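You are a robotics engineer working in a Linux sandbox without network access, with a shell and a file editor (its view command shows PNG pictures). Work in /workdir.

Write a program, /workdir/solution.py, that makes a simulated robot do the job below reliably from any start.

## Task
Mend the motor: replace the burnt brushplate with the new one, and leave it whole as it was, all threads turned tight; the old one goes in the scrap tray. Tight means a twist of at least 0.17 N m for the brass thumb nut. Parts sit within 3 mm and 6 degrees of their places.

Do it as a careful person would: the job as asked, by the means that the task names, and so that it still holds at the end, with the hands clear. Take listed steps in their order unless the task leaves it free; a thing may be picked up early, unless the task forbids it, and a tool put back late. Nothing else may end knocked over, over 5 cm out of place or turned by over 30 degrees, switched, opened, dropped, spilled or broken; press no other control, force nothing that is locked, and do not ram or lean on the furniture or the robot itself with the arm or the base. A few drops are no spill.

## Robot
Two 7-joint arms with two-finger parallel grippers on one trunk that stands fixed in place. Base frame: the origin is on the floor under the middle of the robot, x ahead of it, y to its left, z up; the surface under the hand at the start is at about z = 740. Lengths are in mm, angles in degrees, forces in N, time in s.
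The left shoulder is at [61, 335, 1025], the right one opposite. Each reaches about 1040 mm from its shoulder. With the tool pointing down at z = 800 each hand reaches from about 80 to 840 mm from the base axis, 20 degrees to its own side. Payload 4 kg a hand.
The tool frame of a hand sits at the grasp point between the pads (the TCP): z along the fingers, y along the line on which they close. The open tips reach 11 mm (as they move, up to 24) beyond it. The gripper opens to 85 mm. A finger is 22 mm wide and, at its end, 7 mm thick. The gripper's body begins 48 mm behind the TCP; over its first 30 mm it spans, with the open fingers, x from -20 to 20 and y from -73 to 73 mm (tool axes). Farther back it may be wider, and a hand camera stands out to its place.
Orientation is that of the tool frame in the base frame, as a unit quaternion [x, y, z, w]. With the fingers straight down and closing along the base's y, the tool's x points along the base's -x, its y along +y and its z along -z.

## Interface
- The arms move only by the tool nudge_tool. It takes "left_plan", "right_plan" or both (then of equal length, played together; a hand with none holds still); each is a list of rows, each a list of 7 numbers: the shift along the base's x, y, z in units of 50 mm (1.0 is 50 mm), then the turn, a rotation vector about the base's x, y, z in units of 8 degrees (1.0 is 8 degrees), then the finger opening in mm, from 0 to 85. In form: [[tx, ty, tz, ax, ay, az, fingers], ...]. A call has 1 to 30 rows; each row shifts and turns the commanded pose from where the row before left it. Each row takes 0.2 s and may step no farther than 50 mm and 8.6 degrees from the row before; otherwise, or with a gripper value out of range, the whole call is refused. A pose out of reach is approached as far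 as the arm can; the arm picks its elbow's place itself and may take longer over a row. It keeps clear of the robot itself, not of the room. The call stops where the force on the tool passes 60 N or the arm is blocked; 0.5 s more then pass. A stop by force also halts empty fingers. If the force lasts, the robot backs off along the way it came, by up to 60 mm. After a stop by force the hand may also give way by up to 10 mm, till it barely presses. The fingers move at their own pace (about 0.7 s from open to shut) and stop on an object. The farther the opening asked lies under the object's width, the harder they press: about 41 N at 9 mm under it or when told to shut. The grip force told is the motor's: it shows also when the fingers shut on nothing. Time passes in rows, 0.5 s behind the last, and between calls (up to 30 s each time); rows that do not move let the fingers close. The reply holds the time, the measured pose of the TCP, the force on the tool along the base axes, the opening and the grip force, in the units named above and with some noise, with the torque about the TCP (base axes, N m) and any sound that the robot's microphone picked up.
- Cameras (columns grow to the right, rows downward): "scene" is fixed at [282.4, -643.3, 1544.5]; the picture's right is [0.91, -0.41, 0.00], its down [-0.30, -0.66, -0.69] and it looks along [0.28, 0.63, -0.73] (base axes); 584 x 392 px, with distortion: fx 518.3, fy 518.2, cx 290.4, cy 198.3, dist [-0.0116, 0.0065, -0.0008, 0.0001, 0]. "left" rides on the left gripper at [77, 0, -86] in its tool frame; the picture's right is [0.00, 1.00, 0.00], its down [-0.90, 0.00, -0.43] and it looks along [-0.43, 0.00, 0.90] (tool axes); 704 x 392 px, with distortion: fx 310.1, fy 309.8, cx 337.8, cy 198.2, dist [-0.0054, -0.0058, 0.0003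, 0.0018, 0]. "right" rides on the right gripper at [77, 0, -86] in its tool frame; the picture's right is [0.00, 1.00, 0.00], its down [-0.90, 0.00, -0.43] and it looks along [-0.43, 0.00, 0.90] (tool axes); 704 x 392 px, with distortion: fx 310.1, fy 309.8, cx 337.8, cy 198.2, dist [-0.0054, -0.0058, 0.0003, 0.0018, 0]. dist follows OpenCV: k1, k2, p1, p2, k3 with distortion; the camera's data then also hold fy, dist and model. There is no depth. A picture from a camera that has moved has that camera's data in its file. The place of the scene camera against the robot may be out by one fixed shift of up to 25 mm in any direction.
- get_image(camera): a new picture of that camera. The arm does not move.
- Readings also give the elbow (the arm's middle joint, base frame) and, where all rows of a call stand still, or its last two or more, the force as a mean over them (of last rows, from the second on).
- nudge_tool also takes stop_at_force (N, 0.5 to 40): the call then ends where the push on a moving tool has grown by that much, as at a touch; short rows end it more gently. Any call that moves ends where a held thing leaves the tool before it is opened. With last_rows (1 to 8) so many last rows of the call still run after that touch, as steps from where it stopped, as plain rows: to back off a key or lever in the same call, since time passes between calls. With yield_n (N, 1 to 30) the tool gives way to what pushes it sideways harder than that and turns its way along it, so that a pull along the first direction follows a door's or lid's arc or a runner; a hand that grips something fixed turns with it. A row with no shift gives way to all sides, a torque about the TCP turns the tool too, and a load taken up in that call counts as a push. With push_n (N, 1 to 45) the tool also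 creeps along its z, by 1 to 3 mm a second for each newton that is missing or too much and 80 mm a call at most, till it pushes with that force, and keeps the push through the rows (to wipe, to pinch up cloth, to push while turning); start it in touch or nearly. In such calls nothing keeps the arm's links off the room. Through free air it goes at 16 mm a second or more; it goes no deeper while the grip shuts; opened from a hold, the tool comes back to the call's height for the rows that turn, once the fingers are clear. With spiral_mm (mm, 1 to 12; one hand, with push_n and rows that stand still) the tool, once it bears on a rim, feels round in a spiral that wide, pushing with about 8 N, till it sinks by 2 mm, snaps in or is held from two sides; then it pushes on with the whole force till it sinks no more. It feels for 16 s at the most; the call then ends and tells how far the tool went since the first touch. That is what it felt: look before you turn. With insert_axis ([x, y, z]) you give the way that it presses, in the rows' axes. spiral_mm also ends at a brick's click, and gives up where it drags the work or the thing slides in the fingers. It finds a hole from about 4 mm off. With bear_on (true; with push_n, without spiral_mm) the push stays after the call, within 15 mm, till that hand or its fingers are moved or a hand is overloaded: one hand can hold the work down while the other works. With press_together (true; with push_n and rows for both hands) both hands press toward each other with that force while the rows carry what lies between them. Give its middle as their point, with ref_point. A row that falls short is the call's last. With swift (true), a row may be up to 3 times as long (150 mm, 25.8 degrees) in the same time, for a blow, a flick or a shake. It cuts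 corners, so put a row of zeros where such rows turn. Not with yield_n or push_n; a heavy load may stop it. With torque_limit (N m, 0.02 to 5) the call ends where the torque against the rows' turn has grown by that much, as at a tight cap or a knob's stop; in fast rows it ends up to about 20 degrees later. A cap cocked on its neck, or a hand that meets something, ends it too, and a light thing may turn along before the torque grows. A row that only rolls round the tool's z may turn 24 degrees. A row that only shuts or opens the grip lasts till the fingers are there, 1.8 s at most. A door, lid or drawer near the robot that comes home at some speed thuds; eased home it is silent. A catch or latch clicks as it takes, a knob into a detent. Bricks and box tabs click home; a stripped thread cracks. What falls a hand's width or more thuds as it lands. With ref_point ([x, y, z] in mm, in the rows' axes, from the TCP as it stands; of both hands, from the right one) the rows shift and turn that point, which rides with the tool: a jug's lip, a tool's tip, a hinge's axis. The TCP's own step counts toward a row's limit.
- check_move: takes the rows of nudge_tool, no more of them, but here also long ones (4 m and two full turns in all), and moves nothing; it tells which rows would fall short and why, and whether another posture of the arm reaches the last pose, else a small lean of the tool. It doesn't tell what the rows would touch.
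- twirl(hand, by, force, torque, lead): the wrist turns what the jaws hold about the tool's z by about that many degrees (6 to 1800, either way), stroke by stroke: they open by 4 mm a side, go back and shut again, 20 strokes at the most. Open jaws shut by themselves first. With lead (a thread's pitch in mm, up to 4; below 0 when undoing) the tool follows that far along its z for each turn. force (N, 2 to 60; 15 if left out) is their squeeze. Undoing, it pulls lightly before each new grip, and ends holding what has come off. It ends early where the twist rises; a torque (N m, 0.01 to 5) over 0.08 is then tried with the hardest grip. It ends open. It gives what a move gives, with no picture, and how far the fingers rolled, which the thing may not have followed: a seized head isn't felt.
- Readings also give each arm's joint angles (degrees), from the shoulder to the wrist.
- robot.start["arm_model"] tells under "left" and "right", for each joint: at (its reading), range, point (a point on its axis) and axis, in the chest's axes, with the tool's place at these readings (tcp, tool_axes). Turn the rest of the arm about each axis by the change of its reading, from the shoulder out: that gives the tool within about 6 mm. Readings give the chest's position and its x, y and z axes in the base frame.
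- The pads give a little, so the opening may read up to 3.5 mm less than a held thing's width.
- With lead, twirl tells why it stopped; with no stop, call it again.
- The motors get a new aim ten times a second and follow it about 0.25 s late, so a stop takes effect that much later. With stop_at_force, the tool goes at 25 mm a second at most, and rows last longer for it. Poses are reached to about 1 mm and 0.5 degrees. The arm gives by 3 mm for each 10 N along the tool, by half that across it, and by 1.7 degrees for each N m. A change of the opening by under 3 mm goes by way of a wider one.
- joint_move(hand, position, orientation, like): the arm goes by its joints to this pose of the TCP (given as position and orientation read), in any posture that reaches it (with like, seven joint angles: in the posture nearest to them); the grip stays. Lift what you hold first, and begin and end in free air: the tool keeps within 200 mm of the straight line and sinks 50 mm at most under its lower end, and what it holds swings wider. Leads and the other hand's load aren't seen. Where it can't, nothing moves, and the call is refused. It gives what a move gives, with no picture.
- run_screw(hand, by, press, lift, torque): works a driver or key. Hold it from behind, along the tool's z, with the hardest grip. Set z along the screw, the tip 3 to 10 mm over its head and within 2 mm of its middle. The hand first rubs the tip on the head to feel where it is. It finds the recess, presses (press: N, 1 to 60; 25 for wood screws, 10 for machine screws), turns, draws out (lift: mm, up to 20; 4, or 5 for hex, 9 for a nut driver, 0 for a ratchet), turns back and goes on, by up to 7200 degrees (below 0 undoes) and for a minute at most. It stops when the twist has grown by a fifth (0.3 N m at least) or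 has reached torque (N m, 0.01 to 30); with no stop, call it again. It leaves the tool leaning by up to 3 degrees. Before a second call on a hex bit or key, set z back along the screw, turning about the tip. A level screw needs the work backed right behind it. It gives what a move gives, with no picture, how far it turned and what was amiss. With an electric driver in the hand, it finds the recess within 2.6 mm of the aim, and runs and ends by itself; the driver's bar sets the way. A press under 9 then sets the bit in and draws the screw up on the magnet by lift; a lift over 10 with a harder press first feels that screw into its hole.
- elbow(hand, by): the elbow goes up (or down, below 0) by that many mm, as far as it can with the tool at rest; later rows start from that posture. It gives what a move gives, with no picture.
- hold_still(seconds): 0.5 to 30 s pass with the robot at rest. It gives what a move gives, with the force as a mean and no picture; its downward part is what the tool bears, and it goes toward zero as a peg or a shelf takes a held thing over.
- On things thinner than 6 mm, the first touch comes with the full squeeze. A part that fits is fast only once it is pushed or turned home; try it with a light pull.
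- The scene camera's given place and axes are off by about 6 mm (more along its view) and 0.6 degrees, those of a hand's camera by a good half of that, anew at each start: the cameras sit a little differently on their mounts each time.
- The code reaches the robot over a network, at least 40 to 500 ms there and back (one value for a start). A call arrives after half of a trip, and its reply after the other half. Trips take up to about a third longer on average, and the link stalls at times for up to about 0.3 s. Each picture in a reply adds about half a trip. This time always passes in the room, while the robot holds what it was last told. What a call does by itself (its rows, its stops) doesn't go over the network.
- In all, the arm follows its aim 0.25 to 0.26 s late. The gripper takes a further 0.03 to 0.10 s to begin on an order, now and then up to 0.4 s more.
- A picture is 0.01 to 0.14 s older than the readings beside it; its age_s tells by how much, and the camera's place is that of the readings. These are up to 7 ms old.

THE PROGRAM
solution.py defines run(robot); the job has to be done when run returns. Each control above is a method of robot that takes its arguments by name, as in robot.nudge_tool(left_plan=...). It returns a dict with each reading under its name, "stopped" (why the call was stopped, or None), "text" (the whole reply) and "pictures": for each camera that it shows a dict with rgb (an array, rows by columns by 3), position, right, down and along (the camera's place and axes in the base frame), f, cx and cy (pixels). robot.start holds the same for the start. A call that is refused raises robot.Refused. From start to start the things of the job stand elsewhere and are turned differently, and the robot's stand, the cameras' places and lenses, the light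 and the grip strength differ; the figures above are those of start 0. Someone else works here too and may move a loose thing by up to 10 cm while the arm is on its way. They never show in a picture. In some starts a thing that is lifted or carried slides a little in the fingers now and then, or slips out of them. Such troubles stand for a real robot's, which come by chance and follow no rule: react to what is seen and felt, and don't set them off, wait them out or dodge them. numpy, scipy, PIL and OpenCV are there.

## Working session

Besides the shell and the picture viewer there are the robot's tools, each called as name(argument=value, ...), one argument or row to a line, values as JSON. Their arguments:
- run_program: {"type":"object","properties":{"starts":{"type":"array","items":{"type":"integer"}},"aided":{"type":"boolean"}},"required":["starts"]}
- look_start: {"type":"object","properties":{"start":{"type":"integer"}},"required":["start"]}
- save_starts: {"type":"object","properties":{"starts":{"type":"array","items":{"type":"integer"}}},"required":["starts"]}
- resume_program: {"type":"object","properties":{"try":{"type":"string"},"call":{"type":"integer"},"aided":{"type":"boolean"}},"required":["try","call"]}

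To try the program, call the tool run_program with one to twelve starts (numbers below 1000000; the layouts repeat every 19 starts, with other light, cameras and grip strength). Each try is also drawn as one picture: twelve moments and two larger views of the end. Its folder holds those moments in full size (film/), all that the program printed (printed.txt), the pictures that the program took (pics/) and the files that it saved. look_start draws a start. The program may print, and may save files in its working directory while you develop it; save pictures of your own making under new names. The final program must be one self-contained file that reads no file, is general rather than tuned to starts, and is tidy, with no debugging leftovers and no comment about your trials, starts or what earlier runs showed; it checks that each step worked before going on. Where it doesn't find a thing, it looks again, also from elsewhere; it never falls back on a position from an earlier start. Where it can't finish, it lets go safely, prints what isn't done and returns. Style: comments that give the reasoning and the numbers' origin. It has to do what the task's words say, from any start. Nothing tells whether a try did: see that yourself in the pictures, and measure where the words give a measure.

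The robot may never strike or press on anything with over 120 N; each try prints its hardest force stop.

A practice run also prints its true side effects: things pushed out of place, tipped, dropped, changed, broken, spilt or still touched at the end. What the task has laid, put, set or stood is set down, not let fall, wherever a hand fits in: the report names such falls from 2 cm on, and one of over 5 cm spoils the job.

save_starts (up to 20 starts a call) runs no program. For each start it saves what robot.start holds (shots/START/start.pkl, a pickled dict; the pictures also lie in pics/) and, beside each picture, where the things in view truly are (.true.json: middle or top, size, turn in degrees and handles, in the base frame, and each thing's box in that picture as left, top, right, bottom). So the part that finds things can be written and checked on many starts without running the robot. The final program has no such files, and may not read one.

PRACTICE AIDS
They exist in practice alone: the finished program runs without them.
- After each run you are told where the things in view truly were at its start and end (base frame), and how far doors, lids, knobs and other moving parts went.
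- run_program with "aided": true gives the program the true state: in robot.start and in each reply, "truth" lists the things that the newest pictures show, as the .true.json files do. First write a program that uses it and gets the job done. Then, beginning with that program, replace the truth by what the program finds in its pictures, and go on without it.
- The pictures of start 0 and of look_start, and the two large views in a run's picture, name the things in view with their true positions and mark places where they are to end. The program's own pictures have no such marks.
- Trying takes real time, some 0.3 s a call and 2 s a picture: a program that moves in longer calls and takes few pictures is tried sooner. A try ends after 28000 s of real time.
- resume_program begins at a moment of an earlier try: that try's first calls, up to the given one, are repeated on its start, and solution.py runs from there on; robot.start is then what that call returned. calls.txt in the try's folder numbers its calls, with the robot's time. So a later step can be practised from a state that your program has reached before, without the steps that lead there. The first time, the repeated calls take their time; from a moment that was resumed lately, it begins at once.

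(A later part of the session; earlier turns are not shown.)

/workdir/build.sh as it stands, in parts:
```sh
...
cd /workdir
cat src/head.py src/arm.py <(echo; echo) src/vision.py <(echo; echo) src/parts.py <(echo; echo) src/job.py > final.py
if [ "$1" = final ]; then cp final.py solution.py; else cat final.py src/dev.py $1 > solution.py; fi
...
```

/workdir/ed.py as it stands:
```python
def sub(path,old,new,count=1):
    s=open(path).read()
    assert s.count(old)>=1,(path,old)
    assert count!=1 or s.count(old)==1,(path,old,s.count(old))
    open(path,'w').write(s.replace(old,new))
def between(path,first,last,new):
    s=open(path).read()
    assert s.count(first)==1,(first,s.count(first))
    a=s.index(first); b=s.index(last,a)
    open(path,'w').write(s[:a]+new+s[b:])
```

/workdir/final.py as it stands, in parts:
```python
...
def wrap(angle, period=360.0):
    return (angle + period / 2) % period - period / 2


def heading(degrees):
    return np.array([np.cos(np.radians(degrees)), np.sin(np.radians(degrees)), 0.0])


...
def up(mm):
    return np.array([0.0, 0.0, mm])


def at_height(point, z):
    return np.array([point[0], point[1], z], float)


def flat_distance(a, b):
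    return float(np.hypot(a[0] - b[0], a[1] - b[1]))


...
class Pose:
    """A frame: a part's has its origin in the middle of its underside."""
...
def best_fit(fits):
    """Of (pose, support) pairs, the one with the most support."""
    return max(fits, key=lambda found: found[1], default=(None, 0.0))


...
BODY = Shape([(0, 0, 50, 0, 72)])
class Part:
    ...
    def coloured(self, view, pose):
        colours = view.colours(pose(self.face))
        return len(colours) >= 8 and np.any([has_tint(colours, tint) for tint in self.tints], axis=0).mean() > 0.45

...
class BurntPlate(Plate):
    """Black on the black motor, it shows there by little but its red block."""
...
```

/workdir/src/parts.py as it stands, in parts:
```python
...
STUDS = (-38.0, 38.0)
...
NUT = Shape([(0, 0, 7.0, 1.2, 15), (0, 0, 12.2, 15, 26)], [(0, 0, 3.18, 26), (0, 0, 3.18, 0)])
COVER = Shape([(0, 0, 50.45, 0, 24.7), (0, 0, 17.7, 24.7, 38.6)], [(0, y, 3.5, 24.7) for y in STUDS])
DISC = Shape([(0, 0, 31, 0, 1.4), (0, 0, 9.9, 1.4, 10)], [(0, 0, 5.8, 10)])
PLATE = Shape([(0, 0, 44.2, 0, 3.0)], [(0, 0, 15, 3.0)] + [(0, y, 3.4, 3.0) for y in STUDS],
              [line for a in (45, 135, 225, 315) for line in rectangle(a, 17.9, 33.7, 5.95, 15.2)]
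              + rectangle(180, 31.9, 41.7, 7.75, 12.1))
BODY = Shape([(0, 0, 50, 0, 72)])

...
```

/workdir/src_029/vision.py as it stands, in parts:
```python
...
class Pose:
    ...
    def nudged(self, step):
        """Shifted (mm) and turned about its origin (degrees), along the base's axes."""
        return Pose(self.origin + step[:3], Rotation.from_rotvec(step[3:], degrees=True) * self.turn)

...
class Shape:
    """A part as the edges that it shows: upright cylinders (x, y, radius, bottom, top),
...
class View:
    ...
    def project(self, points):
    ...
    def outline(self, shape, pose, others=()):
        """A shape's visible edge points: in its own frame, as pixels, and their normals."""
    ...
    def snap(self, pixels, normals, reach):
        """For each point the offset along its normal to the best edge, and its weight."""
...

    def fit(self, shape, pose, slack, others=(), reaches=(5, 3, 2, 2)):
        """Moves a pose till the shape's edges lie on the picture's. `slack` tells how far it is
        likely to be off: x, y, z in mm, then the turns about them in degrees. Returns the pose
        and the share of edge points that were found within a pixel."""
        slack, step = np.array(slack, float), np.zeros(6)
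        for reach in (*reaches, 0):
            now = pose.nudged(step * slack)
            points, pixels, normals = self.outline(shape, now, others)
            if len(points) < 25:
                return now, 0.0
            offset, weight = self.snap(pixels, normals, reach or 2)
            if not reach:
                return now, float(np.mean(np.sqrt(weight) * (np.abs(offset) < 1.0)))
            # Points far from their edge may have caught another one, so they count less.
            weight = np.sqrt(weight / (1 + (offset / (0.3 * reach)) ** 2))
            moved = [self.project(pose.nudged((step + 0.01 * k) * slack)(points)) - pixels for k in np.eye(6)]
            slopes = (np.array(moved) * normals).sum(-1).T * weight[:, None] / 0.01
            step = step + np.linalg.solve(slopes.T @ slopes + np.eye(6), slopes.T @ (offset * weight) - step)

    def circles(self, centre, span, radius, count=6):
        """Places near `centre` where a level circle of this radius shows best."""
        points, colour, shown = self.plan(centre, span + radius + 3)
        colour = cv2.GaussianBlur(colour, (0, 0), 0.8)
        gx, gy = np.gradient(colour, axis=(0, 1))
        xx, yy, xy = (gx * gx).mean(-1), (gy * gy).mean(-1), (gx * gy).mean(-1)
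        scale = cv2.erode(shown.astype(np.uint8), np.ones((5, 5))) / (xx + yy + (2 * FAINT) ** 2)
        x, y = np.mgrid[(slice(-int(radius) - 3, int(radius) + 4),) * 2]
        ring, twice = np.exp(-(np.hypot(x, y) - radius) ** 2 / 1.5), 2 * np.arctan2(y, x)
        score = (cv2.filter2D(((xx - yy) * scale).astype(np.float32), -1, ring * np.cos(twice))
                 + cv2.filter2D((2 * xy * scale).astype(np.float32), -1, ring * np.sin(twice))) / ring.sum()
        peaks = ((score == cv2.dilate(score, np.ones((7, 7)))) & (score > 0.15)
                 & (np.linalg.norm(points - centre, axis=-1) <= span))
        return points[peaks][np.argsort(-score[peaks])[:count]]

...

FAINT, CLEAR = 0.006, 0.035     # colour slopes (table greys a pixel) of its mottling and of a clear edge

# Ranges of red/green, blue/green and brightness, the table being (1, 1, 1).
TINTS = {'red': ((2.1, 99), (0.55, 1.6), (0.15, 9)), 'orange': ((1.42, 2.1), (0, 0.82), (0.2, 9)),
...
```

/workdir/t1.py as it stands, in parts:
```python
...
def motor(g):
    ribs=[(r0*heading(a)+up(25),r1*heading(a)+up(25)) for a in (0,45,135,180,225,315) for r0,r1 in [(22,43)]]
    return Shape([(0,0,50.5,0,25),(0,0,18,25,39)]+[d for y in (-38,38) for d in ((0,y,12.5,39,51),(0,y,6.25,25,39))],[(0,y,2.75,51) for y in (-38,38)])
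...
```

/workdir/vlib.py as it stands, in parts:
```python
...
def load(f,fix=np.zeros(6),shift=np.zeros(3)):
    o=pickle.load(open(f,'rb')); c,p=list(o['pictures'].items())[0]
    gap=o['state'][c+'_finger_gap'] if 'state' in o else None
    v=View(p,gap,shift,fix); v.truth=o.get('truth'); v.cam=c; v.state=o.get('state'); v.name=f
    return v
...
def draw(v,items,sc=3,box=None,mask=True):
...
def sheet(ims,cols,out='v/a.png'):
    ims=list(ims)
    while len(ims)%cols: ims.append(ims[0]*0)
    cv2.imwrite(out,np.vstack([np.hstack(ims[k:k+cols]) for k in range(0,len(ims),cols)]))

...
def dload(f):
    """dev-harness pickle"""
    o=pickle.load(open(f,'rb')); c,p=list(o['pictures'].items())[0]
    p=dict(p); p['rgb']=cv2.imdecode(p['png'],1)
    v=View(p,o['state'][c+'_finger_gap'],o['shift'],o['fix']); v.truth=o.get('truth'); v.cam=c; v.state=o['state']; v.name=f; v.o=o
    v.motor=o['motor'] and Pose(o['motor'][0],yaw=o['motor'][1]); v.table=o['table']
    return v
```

```bash
cd /workdir && python3 - <<'E'
from ed import *
between('src/vision.py','''    def fit(self, shape, pose, slack''','''    def circles(''','''    def matches(self, shape, pose, others=()):
        """For each visible edge point, from 0 to 1, how clearly an edge shows within a pixel of it."""
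        points, pixels, normals = self.outline(shape, pose, others)
        if len(points) < 25:
            return np.zeros(25)
        offset, weight = self.snap(pixels, normals, 2)
        return np.sqrt(weight) * (np.abs(offset) < 1.0)

    def fit(self, shape, pose, slack, others=(), reaches=(5, 3, 2, 2)):
        """The fitted pose and its support: the share of its edge points that were found."""
        pose = fit_edges([self], shape, pose, slack, others, reaches)
        return pose, float(self.matches(shape, pose, others).mean())

''')
sub('src/vision.py','''

FAINT, CLEAR =''','''

def fit_edges(views, shape, pose, slack, others, reaches):
    """Moves a pose till the shape's edges lie on the pictures'. `slack` tells how far it is likely
    to be off: x, y, z in mm, then the turns about them in degrees. In each round the edges are
    looked for up to one of the `reaches` (pixels) away. `others` are shapes that may hide it."""
    slack, step = np.array(slack, float), np.zeros(6)
    for reach in reaches:
        stiffness, pull = np.eye(6), -step
        for view in views:
            points, pixels, normals = view.outline(shape, pose.nudged(step * slack), others)
            if len(points) < 25:
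                continue
            offset, weight = view.snap(pixels, normals, reach)
            # Points far from their edge may have caught another one, so they count less.
            weight = np.sqrt(weight / (1 + (offset / (0.3 * reach)) ** 2))
            moved = [view.project(pose.nudged((step + 0.01 * k) * slack)(points)) - pixels for k in np.eye(6)]
            slopes = (np.array(moved) * normals).sum(-1).T * weight[:, None] / 0.01
            stiffness, pull = stiffness + slopes.T @ slopes, pull + slopes.T @ (offset * weight)
        step = step + np.linalg.solve(stiffness, pull)
    return pose.nudged(step * slack)


FAINT, CLEAR =''')
sub('src/parts.py','''COVER = Shape([(0, 0, 50.45, 0, 24.7), (0, 0, 17.7, 24.7, 38.6)], [(0, y, 3.5, 24.7) for y in STUDS])
DISC = Shape([(0, 0, 31, 0, 1.4), (0, 0, 9.9, 1.4, 10)], [(0, 0, 5.8, 10)])
PLATE = Shape([(0, 0, 44.2, 0, 3.0)], [(0, 0, 15, 3.0)] + [(0, y, 3.4, 3.0) for y in STUDS],
''','''COVER = Shape([(0, 0, 50.45, 0, 24.7), (0, 0, 17.7, 24.7, 38.6)],
              [(0, y, 3.5, 24.7) for y in STUDS] + [(0, 0, 47.4, 0)])
DISC = Shape([(0, 0, 31, 0, 1.4), (0, 0, 9.9, 1.4, 10)], [(0, 0, 5.8, 10), (0, 0, 5.6, 0)])
PLATE = Shape([(0, 0, 44.2, 0, 3.0)],
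              [(0, y, radius, z) for y, radius in zip((0, *STUDS), (15, 3.4, 3.4)) for z in (0, 3.0)],
''')
E
cat > t42.py <<'E'
# groups of views of the same resting pose (run 029)
from vlib import *
import glob,re
groups=[]
for d in sorted(glob.glob('runs/029_*')):
    fs=sorted(glob.glob(d+'/p*.pkl')); run=[]
    for line in open(d+'/printed.txt'):
        m=re.match(r'REST (\w+).* call (\d+)',line)
        if not m: continue
        key={'insulating':'disc'}.get(m[1],m[1]); n=int(m[2])
        g=[]
        for f in fs:
            k=int(f.split('/')[-1][1:4])
            if k<=n: continue
            if 'pictures' in f: g.append(f)
            elif 'lookouts' in f: g.append(f); break
            else: break
        ts=[t for f in g for t in pickle.load(open(f,'rb'))['truth'] if key in t['name'] and 'centre' in t]
        t=ts[-1]
        if t['centre'][2]<700: continue
        groups.append(dict(key=key,files=g,c=np.array(t['centre'],float),tilt=t['tilt'],yaw=t['yaw']))
        print(d[5:],key,t['centre'],t['tilt'],[f.split('/')[-1][1:9] for f in g])
pickle.dump(groups,open('groups.pkl','wb'))
E
python3 t42.py
```

```text
029_start0 disc [617.0, 58.0, 745.0] 180 ['204_pict', '206_pict', '208_pict', '210_pict', '212_look']
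029_start0 burnt [389.0, -112.0, 747.0] 180 ['268_pict', '270_pict', '272_pict', '274_pict', '276_look']
029_start0 new [474.0, -89.0, 763.0] 150 ['327_pict', '329_pict', '331_pict', '333_pict', '335_look']
029_start1 cover [586.0, -150.0, 764.0] 165 ['111_pict', '113_pict', '115_pict', '117_pict', '119_look']
029_start1 disc [474.0, -68.0, 745.0] 180 ['202_pict', '204_pict', '206_pict', '208_pict', '210_look']
029_start1 burnt [708.0, 13.0, 747.0] 0 ['262_pict', '264_look']
029_start1 new [475.0, 22.0, 747.0] 180 ['315_pict', '317_pict', '319_pict', '321_pict', '323_look']
029_start10 cover [515.0, 100.0, 837.0] 28 ['124_pict', '126_pict', '128_pict', '130_pict', '132_look']
029_start12 cover [416.0, -68.0, 762.0] 170 ['112_pict', '114_pict', '116_pict', '118_pict', '120_look']
029_start12 disc [503.0, -77.0, 745.0] 0 ['169_pict', '171_look']
029_start12 burnt [491.0, -10.0, 748.0] 1 ['205_pict', '207_look']
029_start12 burnt [474.0, -222.0, 759.0] 165 ['229_pict', '231_pict', '233_pict', '235_pict', '237_look']
029_start12 new [550.0, -142.0, 751.0] 5 ['292_pict', '294_pict', '296_pict', '298_pict', '300_look']
029_start12 new [433.0, 15.0, 753.0] 170 ['321_pict', '323_pict', '325_pict', '327_pict', '329_look']
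029_start13 cover [511.0, -41.0, 792.0] 54 ['112_pict', '114_pict', '116_pict', '118_pict', '120_look']
029_start13 disc [550.0, -6.0, 838.0] 6 ['173_pict', '175_pict', '177_pict', '179_pict', '181_look']
029_start13 disc [508.0, 74.0, 748.0] 6 ['205_pict', '207_pict', '209_pict', '211_pict', '213_look']
029_start13 disc [585.0, 1.0, 835.0] 0 ['229_pict', '231_pict', '233_pict', '235_pict', '237_look']
029_start13 burnt [317.0, -71.0, 748.0] 179 ['273_pict', '275_pict', '277_pict', '279_pict', '281_pict', '283_pict', '285_pict', '287_look']
029_start13 new [511.0, 67.0, 751.0] 5 ['378_pict', '380_pict', '382_pict', '384_pict', '386_look']
029_start13 new [307.0, -16.0, 758.0] 14 ['421_pict', '423_pict', '425_pict', '427_pict', '429_look']
029_start13 new [485.0, -153.0, 747.0] 180 ['456_pict', '458_pict', '460_pict', '462_pict', '464_look']
029_start14 cover [452.0, -221.0, 759.0] 180 ['113_pict', '115_pict', '117_pict', '119_pict', '121_look']
029_start14 disc [440.0, -99.0, 745.0] 0 ['192_pict', '194_look']
029_start14 disc [319.0, -52.0, 745.0] 0 ['210_pict', '212_look']
029_start14 disc [437.0, -18.0, 745.0] 180 ['232_pict', '234_pict', '236_pict', '238_pict', '240_look']
029_start14 burnt [443.0, 1.0, 761.0] 18 ['289_pict', '291_pict', '293_pict', '295_pict', '297_look']
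029_start14 new [419.0, -106.0, 755.0] 164 ['395_pict', '397_pict', '399_pict', '401_pict', '403_look']
029_start15 cover [515.0, 50.0, 837.0] 28 ['114_pict', '116_pict', '118_pict', '120_pict', '122_look']
029_start16 cover [534.0, 165.0, 761.0] 2 ['112_pict', '114_look']
029_start16 disc [588.0, 1.0, 745.0] 0 ['177_pict', '179_look']
029_start16 disc [444.0, 14.0, 745.0] 0 ['195_pict', '197_pict', '199_look']
029_start16 disc [522.0, 29.0, 745.0] 180 ['221_pict', '223_pict', '225_pict', '227_pict', '229_look']
029_start16 burnt [581.0, -74.0, 747.0] 0 ['301_pict', '303_look']
029_start16 burnt [474.0, -41.0, 747.0] 180 ['319_pict', '321_pict', '323_pict', '325_pict', '327_look']
029_start3 cover [565.0, -50.0, 836.0] 28 ['114_pict', '116_pict', '118_pict', '120_pict', '122_look']
029_start5 cover [691.0, 333.0, 759.0] 180 ['114_pict', '116_pict', '118_pict', '120_pict', '122_look']
029_start5 disc [545.0, -51.0, 745.0] 0 ['169_pict', '171_look']
029_start5 burnt [625.0, -55.0, 839.0] 22 ['205_pict', '207_pict', '209_pict', '211_pict', '213_look']
029_start6 cover [565.0, 0.0, 836.0] 28 ['113_pict', '115_pict', '117_pict', '119_pict', '121_look']
029_start8 cover [575.0, -187.0, 763.0] 166 ['113_pict', '115_pict', '117_pict', '119_pict', '121_look']
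029_start8 disc [605.0, -113.0, 745.0] 180 ['168_pict', '170_pict', '172_pict', '174_pict', '176_look']
029_start8 burnt [702.0, -200.0, 747.0] 0 ['219_pict', '221_look']
029_start8 burnt [591.0, -29.0, 747.0] 0 ['235_pict', '237_look']
029_start8 burnt [591.0, -1.0, 754.0] 9 ['253_pict', '255_pict', '257_pict', '259_pict', '261_look']
029_start8 new [800.0, -53.0, 751.0] 4 ['298_pict', '300_pict', '302_pict', '304_pict', '306_look']
```

```bash
cd /workdir && cat > t43.py <<'E'
from vlib import *
import time, multiprocessing as mp
cv2.setNumThreads(1)
KIND=dict(cover=Cover,disc=Disc,burnt=BurntPlate,new=Plate)
OVER=Rotation.from_euler('y',180,degrees=True)
LEANS=[Rotation.from_rotvec(l,degrees=True) for l in [np.zeros(3)]+[24*heading(a) for a in range(0,360,60)]]
def merit(part,views,pose,others):
    return np.mean([(v.matches(part.shape,pose,others)-0.3).sum() for v in views])/(20+1.6*part.rim[0])
def tumbled(part,views,places,others):
    radius,z=part.rim
    def fitted(vs,pose,slack,reaches):
        pose=fit_edges(vs,part.shape,pose,slack,others,reaches); return pose,merit(part,vs,pose,others)
    out=[]
    for side,zz in ((Rotation.identity(),z),(OVER,0)):
        finds=[]
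        for view in views:
            fs=[]
            for centre in CENTRES[id(view)]:
                fs+=[fitted([view],Pose(centre,lean*side)*Pose(up(-zz)),[5,5,8,12,12,0],(10,7,5,3,2)) for lean in LEANS]
            finds+=sorted(fs,key=lambda f:-f[1])[:2]
        pose,s=best_fit(fitted(views,p,[5,5,8,12,12,0],(10,7,5,3,2)) for p,_ in finds)
        if pose and part.yaw_slack:
            pose=max((pose*Pose([0,0,0],yaw=a) for a in range(0,360,4)),key=lambda p:merit(part,views,p,others))
        out.append(fitted(views,pose,[3,3,5,8,8,part.yaw_slack],(5,3,2,2)) if pose else (None,0))
    return out
CENTRES={}
def one(g):
    vs=[dload(f) for f in g['files']]
    vs=vs[-4:-1] if len(vs)>=5 and MODE=='multi' else vs[-1:] if MODE=='one' else vs[-2:]
    if MODE=='one': vs=[dload(f) for f in g['files'][-1:]]
    v=vs[0]; t=time.process_time()
    part=KIND[g['key']]('x',Pose(g['c']))
    span=50 if MODE=='multi' else 260
    near=g['c']+[8,5,0] if MODE=='multi' else v.motor.origin
    places=[(at_height(near,v.table+h),span) for h in range(2,60,10)]
    if flat_distance(near,v.motor.origin)<span+45: places+=[(v.motor(up(h)),50) for h in range(80,140,10)]
    radius,z=part.rim; n=0
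    for view in vs:
        CENTRES[id(view)]=[c for p,s in places for c in view.circles(p,s,radius,count=3) if part.coloured(view,Pose(c-up(z)))]
        n+=len(CENTRES[id(view)])
    o=tumbled(part,vs,places,[(BODY,v.motor)])
    return [(None,0,0,s) if p is None else (p,p(up(part.shape.height/2))-g['c'],p.tilt,s) for p,s in o],time.process_time()-t,n
MODE=sys.argv[2]
if __name__=='__main__':
    gs=[g for g in pickle.load(open('groups.pkl','rb')) if g['key'] in sys.argv[1]]
    with mp.Pool(2) as p: res=p.map(one,gs,1)
    good=0
    np.set_printoptions(precision=1)
    for g,(o,t,n) in zip(gs,res):
        k=int(o[1][3]>o[0][3]); ok=o[k][0] is not None and np.linalg.norm(o[k][1])<(4 if MODE=='multi' else 30) and (MODE=='one' or abs(o[k][2]-g['tilt'])<5); good+=ok
        yaw=wrap(o[k][0].yaw-g['yaw']-90) if o[k][0] else 0
        print('ok ' if ok else 'BAD',g['files'][0][9:21],g['key'],'tilt',g['tilt'],'z',g['c'][2],'|',*[f"{x[1]} {x[2]:.0f} s{x[3]:.2f} |" for x in o],f'yaw {yaw:.0f} n{n} {t:.1f}s')
    print(good,len(gs),np.mean([r[1] for r in res]))
E
time python3 t43.py coverdiscburntnew multi
```

```text
ok  start0/p204_ disc tilt 180 z 745.0 | [-0.8 -0.5  9.2] 2 s0.83 | [-0.8 -0.2  0.7] 179 s1.42 | yaw -126 n31 12.0s
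ok  start0/p268_ burnt tilt 180 z 747.0 | [-0.6  0.3 12.9] 1 s1.08 | [-0.5  0.2  0.7] 179 s1.37 | yaw -180 n26 16.6s
ok  start0/p327_ new tilt 150 z 763.0 | [-5.8  0.4 11. ] 30 s1.16 | [0.2 0.1 0.4] 150 s1.47 | yaw -0 n32 21.9s
ok  start1/p111_ cover tilt 165 z 764.0 | [ 0.5  3.4 12.1] 17 s0.62 | [-0.1 -0.2 -1.2] 165 s1.20 | yaw 104 n54 30.5s
ok  start1/p202_ disc tilt 180 z 745.0 | [-0.1 -0.5  9. ] 1 s0.81 | [-0.2 -0.4  0.3] 179 s1.39 | yaw 155 n38 18.7s
ok  start1/p262_ burnt tilt 0 z 747.0 | [-2.7  0.5  2.6] 4 s0.67 | [ -1.1   0.1 -11.3] 176 s0.61 | yaw -0 n20 16.1s
ok  start1/p315_ new tilt 180 z 747.0 | [-0.1 -0.1 13.2] 0 s1.38 | [-0.  -0.1  1. ] 179 s1.64 | yaw 0 n21 17.8s
ok  start10/p124 cover tilt 28 z 837.0 | [-0.   0.3 -0.4] 28 s1.12 | [  6.6   0.4 -12.9] 154 s0.29 | yaw -180 n103 55.4s
BAD start12/p112 cover tilt 170 z 762.0 | [ 6.1 -2.3 -7.6] 10 s0.09 | [ 0.6 -1.7 -8.4] 171 s0.47 | yaw -151 n51 34.6s
ok  start12/p169 disc tilt 0 z 745.0 | [ 0.3 -1.  -3.3] 0 s2.15 | [  0.2  -0.9 -10.8] 178 s1.49 | yaw -31 n28 14.1s
ok  start12/p205 burnt tilt 1 z 748.0 | [-0.4 -0.5  1.8] 2 s1.89 | [ -0.1  -0.9 -10.4] 178 s1.26 | yaw -0 n24 16.1s
ok  start12/p229 burnt tilt 165 z 759.0 | [ 0.4 -2.1 11.1] 14 s1.23 | [-0.3  0.7 -0.8] 166 s1.49 | yaw -180 n29 22.5s
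ok  start12/p292 new tilt 5 z 751.0 | [-0.5  0.1  1. ] 5 s2.19 | [ -0.5   1.1 -10.9] 175 s1.50 | yaw 0 n13 12.7s
ok  start12/p321 new tilt 170 z 753.0 | [ 0.1  2.7 11.2] 10 s1.32 | [-0.1  0.5 -0.8] 170 s1.61 | yaw -0 n36 24.3s
BAD start13/p112 cover tilt 54 z 792.0 | [75.  38.5 15.5] 7 s-0.05 | [ 9.7  5.6 -8.8] 129 s0.34 | yaw 6 n107 46.1s
ok  start13/p173 disc tilt 6 z 838.0 | [-0.3 -0.3  0.2] 6 s1.72 | [-1.1 -0.8 -8.5] 174 s1.02 | yaw -106 n95 27.6s
ok  start13/p205 disc tilt 6 z 748.0 | [-0.2  0.5 -1.2] 7 s1.89 | [ 0.8  0.2 -9.6] 173 s1.15 | yaw 26 n49 15.7s
ok  start13/p229 disc tilt 0 z 835.0 | [-0.1 -0.3 -0.4] 0 s1.59 | [-0.1 -0.3 -9.1] 180 s1.00 | yaw 2 n105 24.1s
ok  start13/p273 burnt tilt 179 z 748.0 | [-0.   0.6 11.9] 2 s0.93 | [-0.1  0.2 -0.3] 178 s1.18 | yaw -179 n30 16.6s
ok  start13/p378 new tilt 5 z 751.0 | [-0.9 -0.2 -0.4] 5 s2.04 | [  0.1  -0.3 -12.3] 175 s1.39 | yaw 0 n8 6.5s
ok  start13/p421 new tilt 14 z 758.0 | [-0.8  0.3 -0.9] 13 s2.01 | [ -0.1  -2.3 -12.5] 167 s1.39 | yaw 1 n12 8.4s
ok  start13/p456 new tilt 180 z 747.0 | [-0.6  0.1 11.5] 0 s1.26 | [-0.7  0.1 -0.6] 180 s1.53 | yaw 180 n15 9.4s
ok  start14/p113 cover tilt 180 z 759.0 | [-0.9  0.7  6. ] 2 s0.21 | [-1.1  1.  -1.2] 178 s1.27 | yaw 142 n52 19.8s
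ok  start14/p192 disc tilt 0 z 745.0 | [-0.1 -0.7 -1.9] 1 s1.94 | [-0.2 -0.4 -9.3] 177 s1.38 | yaw 2 n35 10.4s
BAD start14/p210 disc tilt 0 z 745.0 | 0 0 s0.00 | 0 0 s0.00 | yaw 0 n0 0.1s
ok  start14/p232 disc tilt 180 z 745.0 | [ 0.1 -0.2  8.4] 1 s0.71 | [ 0.2 -0.1 -0.2] 179 s1.32 | yaw -81 n39 12.4s
ok  start14/p289 burnt tilt 18 z 761.0 | [-0.5 -0.3 -0.7] 17 s1.46 | [ -3.5  -2.4 -12.5] 163 s1.08 | yaw -1 n32 15.8s
ok  start14/p395 new tilt 164 z 755.0 | [-0.1  2.9 11. ] 16 s1.27 | [ 0.2 -0.4 -0.8] 164 s1.56 | yaw 180 n35 19.0s
ok  start15/p114 cover tilt 28 z 837.0 | [-0.   0.  -0.5] 29 s1.21 | [  6.6  -0.1 -13. ] 154 s0.19 | yaw 0 n107 39.6s
ok  start16/p112 cover tilt 2 z 761.0 | [-0.2  0.9 -1.2] 2 s0.98 | [  0.   -0.1 -13.5] 178 s0.49 | yaw -180 n35 13.7s
ok  start16/p177 disc tilt 0 z 745.0 | [ 0.6  0.8 -3.3] 0 s2.05 | [  0.5   0.4 -10.4] 176 s1.29 | yaw -90 n35 11.3s
BAD start16/p195 disc tilt 0 z 745.0 | 0 0 s0.00 | 0 0 s0.00 | yaw 0 n0 0.2s
ok  start16/p221 disc tilt 180 z 745.0 | [-0.4  0.5  8.2] 1 s0.84 | [-0.3  0.6 -0.4] 180 s1.44 | yaw -92 n20 9.0s
ok  start16/p301 burnt tilt 0 z 747.0 | [0.2 0.5 1.8] 1 s2.08 | [ 0.2  0.5 -9.9] 179 s1.57 | yaw -1 n16 10.3s
ok  start16/p319 burnt tilt 180 z 747.0 | [-0.2  0.3 12.3] 1 s0.91 | [-0.   0.2  0.1] 179 s1.18 | yaw -179 n27 17.5s
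ok  start3/p114_ cover tilt 28 z 836.0 | [-0.4  0.3  0.3] 29 s1.38 | [  6.4   0.2 -12.4] 154 s0.31 | yaw -0 n108 39.9s
ok  start5/p114_ cover tilt 180 z 759.0 | [ -0.    6.3 -25.8] 36 s-0.03 | [ 0.4 -1.1  1.7] 178 s0.30 | yaw -159 n17 7.8s
ok  start5/p169_ disc tilt 0 z 745.0 | [-0.1  0.3 -2.1] 0 s2.18 | [-0.3  0.3 -9.6] 175 s1.55 | yaw -9 n35 11.6s
BAD start5/p205_ burnt tilt 22 z 839.0 | [ -0.2   4.8 -46. ] 12 s0.06 | [  0.1   4.3 -50. ] 170 s0.07 | yaw -85 n100 37.9s
ok  start6/p113_ cover tilt 28 z 836.0 | [-0.4 -0.   0.2] 29 s1.31 | [  6.3  -0.1 -12. ] 151 s0.50 | yaw 180 n108 44.4s
ok  start8/p113_ cover tilt 166 z 763.0 | [ 0.2 -3.8 10.3] 19 s0.20 | [ 0.   1.5 -1.1] 165 s0.83 | yaw -148 n53 28.8s
ok  start8/p168_ disc tilt 180 z 745.0 | [ 0.1 -0.1 10. ] 2 s0.71 | [0.1 0.2 1.4] 179 s1.31 | yaw -91 n36 17.6s
ok  start8/p219_ burnt tilt 0 z 747.0 | [0.3 0.6 0.8] 0 s1.88 | [  0.5   0.5 -11.7] 179 s1.59 | yaw 0 n9 7.4s
ok  start8/p235_ burnt tilt 0 z 747.0 | [ 0.8 -0.2  1.2] 1 s2.00 | [  0.8  -0.4 -10.6] 179 s1.45 | yaw 0 n50 29.5s
ok  start8/p253_ burnt tilt 9 z 754.0 | [-0.2  0.   1. ] 9 s1.61 | [ -1.3   1.4 -11. ] 171 s1.15 | yaw 0 n31 21.1s
ok  start8/p298_ new tilt 4 z 751.0 | [-0.6  0.4  0.5] 4 s1.81 | [ -1.4   0.4 -11.3] 175 s1.17 | yaw 1 n10 9.2s
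41 46 19.60722274176087
real	7m45.950s
user	15m9.650s
sys	0m1.451s
```

```bash
cd /workdir && cat > t44.py <<'E'
from vlib import *
gs=pickle.load(open('groups.pkl','rb'))
ims=[]
for g in gs:
    if any(k in g['files'][0] for k in sys.argv[1:]):
        for f in g['files'][-4:]:
            v=dload(f); im=draw(v,[],sc=2,mask=False); c=v.project(g['c'])*2
            ims.append(cv2.getRectSubPix(im,(400,400),tuple(map(float,np.round(c)))))
sheet(ims,4)
E
python3 t44.py start5/p205 start12/p112 start5/p114 start13/p112
```

```text
(no output)
```

View /workdir/v/a.png

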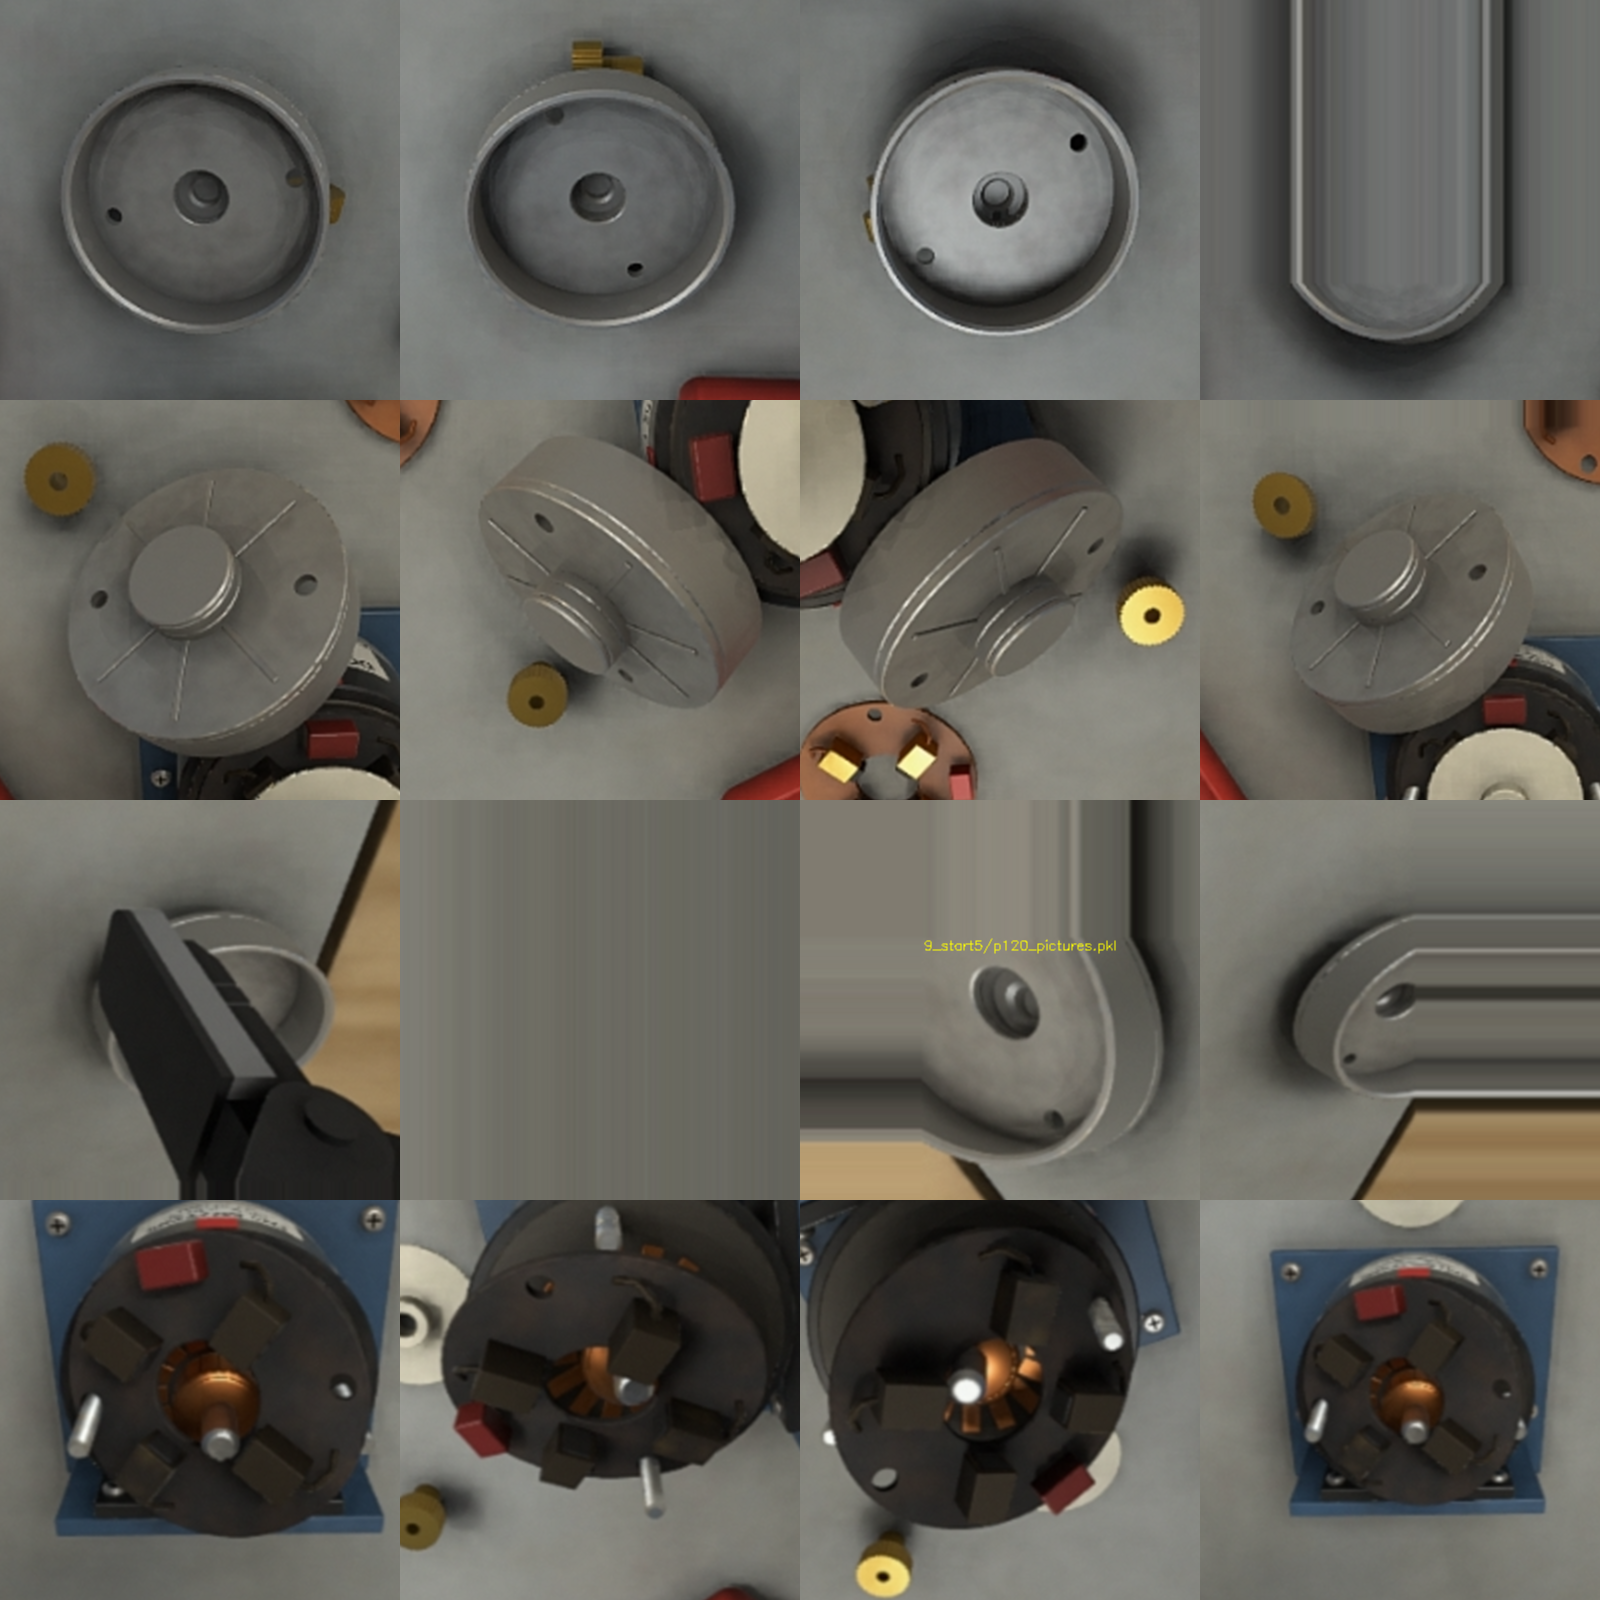

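```bash
cd /workdir && cat > t45.py <<'E'
from vlib import *
import t43
from t43 import merit,LEANS
gs=[g for g in pickle.load(open('groups.pkl','rb')) if 'start5/p205' in g['files'][0]]
g=gs[0]
vs=[dload(f) for f in g['files'][-4:-1]]
part=BurntPlate('x',Pose(g['c'])); others=[(BODY,vs[0].motor)]
for floor in (1,0.3,0.15):
    vs=[dload(f) for f in g['files'][-4:-1]]
    for v in vs:
        light=cv2.blur(v.colour.mean(-1),(7,7))[...,None]
        v.slopes=[s/np.clip(light,floor,1) for s in v.slopes]
    res=[]
    for a in range(0,360,30):
        p=Pose(g['c'],Rotation.from_rotvec(22*heading(a),degrees=True))*Pose(up(-7.5),yaw=g['yaw']+90)
        p=fit_edges(vs,PLATE,p,[5,5,8,12,12,5],others,(10,7,5,3,2)); res.append((p,merit(part,vs,p,others)))
    p,s=best_fit(res); print(floor,p(up(7.5))-g['c'],p.tilt,s,np.round([r[1] for r in res],2))
    print(' wrong yaw', [round(merit(part,vs,p*Pose([0,0,0],yaw=a),others),2) for a in range(0,360,15)])
    # from the axis
    res=[]
    for h in (80,90,100,110):
      for lean in LEANS:
        p0=Pose(vs[0].motor(up(h)),lean)
        q=fit_edges(vs,PLATE,p0,[5,5,8,12,12,0],others,(14,10,7,5,3,2)); res.append((q,merit(part,vs,q,others)))
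    for q,s in sorted(res,key=lambda r:-r[1])[:4]: print('   axis',q(up(7.5))-g['c'],round(q.tilt),round(s,2))
sheet([draw(v,[(PLATE,p)],sc=2,box=500,mask=False) for v in vs],3)
E
python3 t45.py x multi
```

```text
1 [ 0.08 -0.13 -0.13] 22.201422203944546 1.2052068834771124 [ 1.2   0.5  -0.37 -0.52 -0.57 -0.49 -0.46 -0.46 -0.47 -0.42  0.55  1.21]
 wrong yaw [np.float64(1.21), np.float64(0.33), np.float64(0.32), np.float64(0.25), np.float64(0.26), np.float64(0.3), np.float64(0.82), np.float64(0.35), np.float64(0.27), np.float64(0.24), np.float64(0.26), np.float64(0.35), np.float64(1.03), np.float64(0.27), np.float64(0.3), np.float64(0.25), np.float64(0.26), np.float64(0.28), np.float64(0.79), np.float64(0.34), np.float64(0.25), np.float64(0.23), np.float64(0.26), np.float64(0.36)]
   axis [11.26  2.55 -9.46] 13 -0.45
   axis [ 7.19  4.17 -9.29] 15 -0.49
   axis [  7.28   7.54 -10.04] 18 -0.5
   axis [ 9.75  6.24 -8.67] 5 -0.5
0.3 [ 0.12 -0.14 -0.25] 22.31362128431237 1.3858371786196448 [ 1.39  0.42 -0.28 -0.35 -0.44 -0.36 -0.32 -0.29 -0.36 -0.23  0.61  1.38]
 wrong yaw [np.float64(1.39), np.float64(0.51), np.float64(0.45), np.float64(0.42), np.float64(0.44), np.float64(0.48), np.float64(1.01), np.float64(0.5), np.float64(0.42), np.float64(0.41), np.float64(0.41), np.float64(0.51), np.float64(1.2), np.float64(0.46), np.float64(0.43), np.float64(0.41), np.float64(0.45), np.float64(0.47), np.float64(1.0), np.float64(0.51), np.float64(0.4), np.float64(0.4), np.float64(0.42), np.float64(0.51)]
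   axis [ 6.51  3.9  -9.39] 17 -0.24
   axis [11.18  2.17 -9.54] 15 -0.25
   axis [ 9.38  6.15 -9.38] 5 -0.3
   axis [ 9.76  8.05 -4.75] 17 -0.33
0.15 [ 0.16 -0.12 -0.3 ] 22.25467800172659 1.3993076065681447 [ 1.39  0.39 -0.23 -0.37 -0.44 -0.37 -0.32 -0.28 -0.33 -0.22  0.65  1.4 ]
 wrong yaw [np.float64(1.4), np.float64(0.5), np.float64(0.48), np.float64(0.44), np.float64(0.44), np.float64(0.52), np.float64(1.03), np.float64(0.49), np.float64(0.43), np.float64(0.45), np.float64(0.42), np.float64(0.53), np.float64(1.23), np.float64(0.44), np.float64(0.44), np.float64(0.43), np.float64(0.44), np.float64(0.5), np.float64(1.02), np.float64(0.49), np.float64(0.42), np.float64(0.43), np.float64(0.42), np.float64(0.54)]
   axis [ 6.32  3.91 -9.43] 18 -0.23
   axis [ 9.81  7.97 -4.74] 17 -0.3
   axis [ 9.34  6.17 -9.44] 5 -0.3
   axis [10.95  2.24 -9.6 ] 16 -0.31
```

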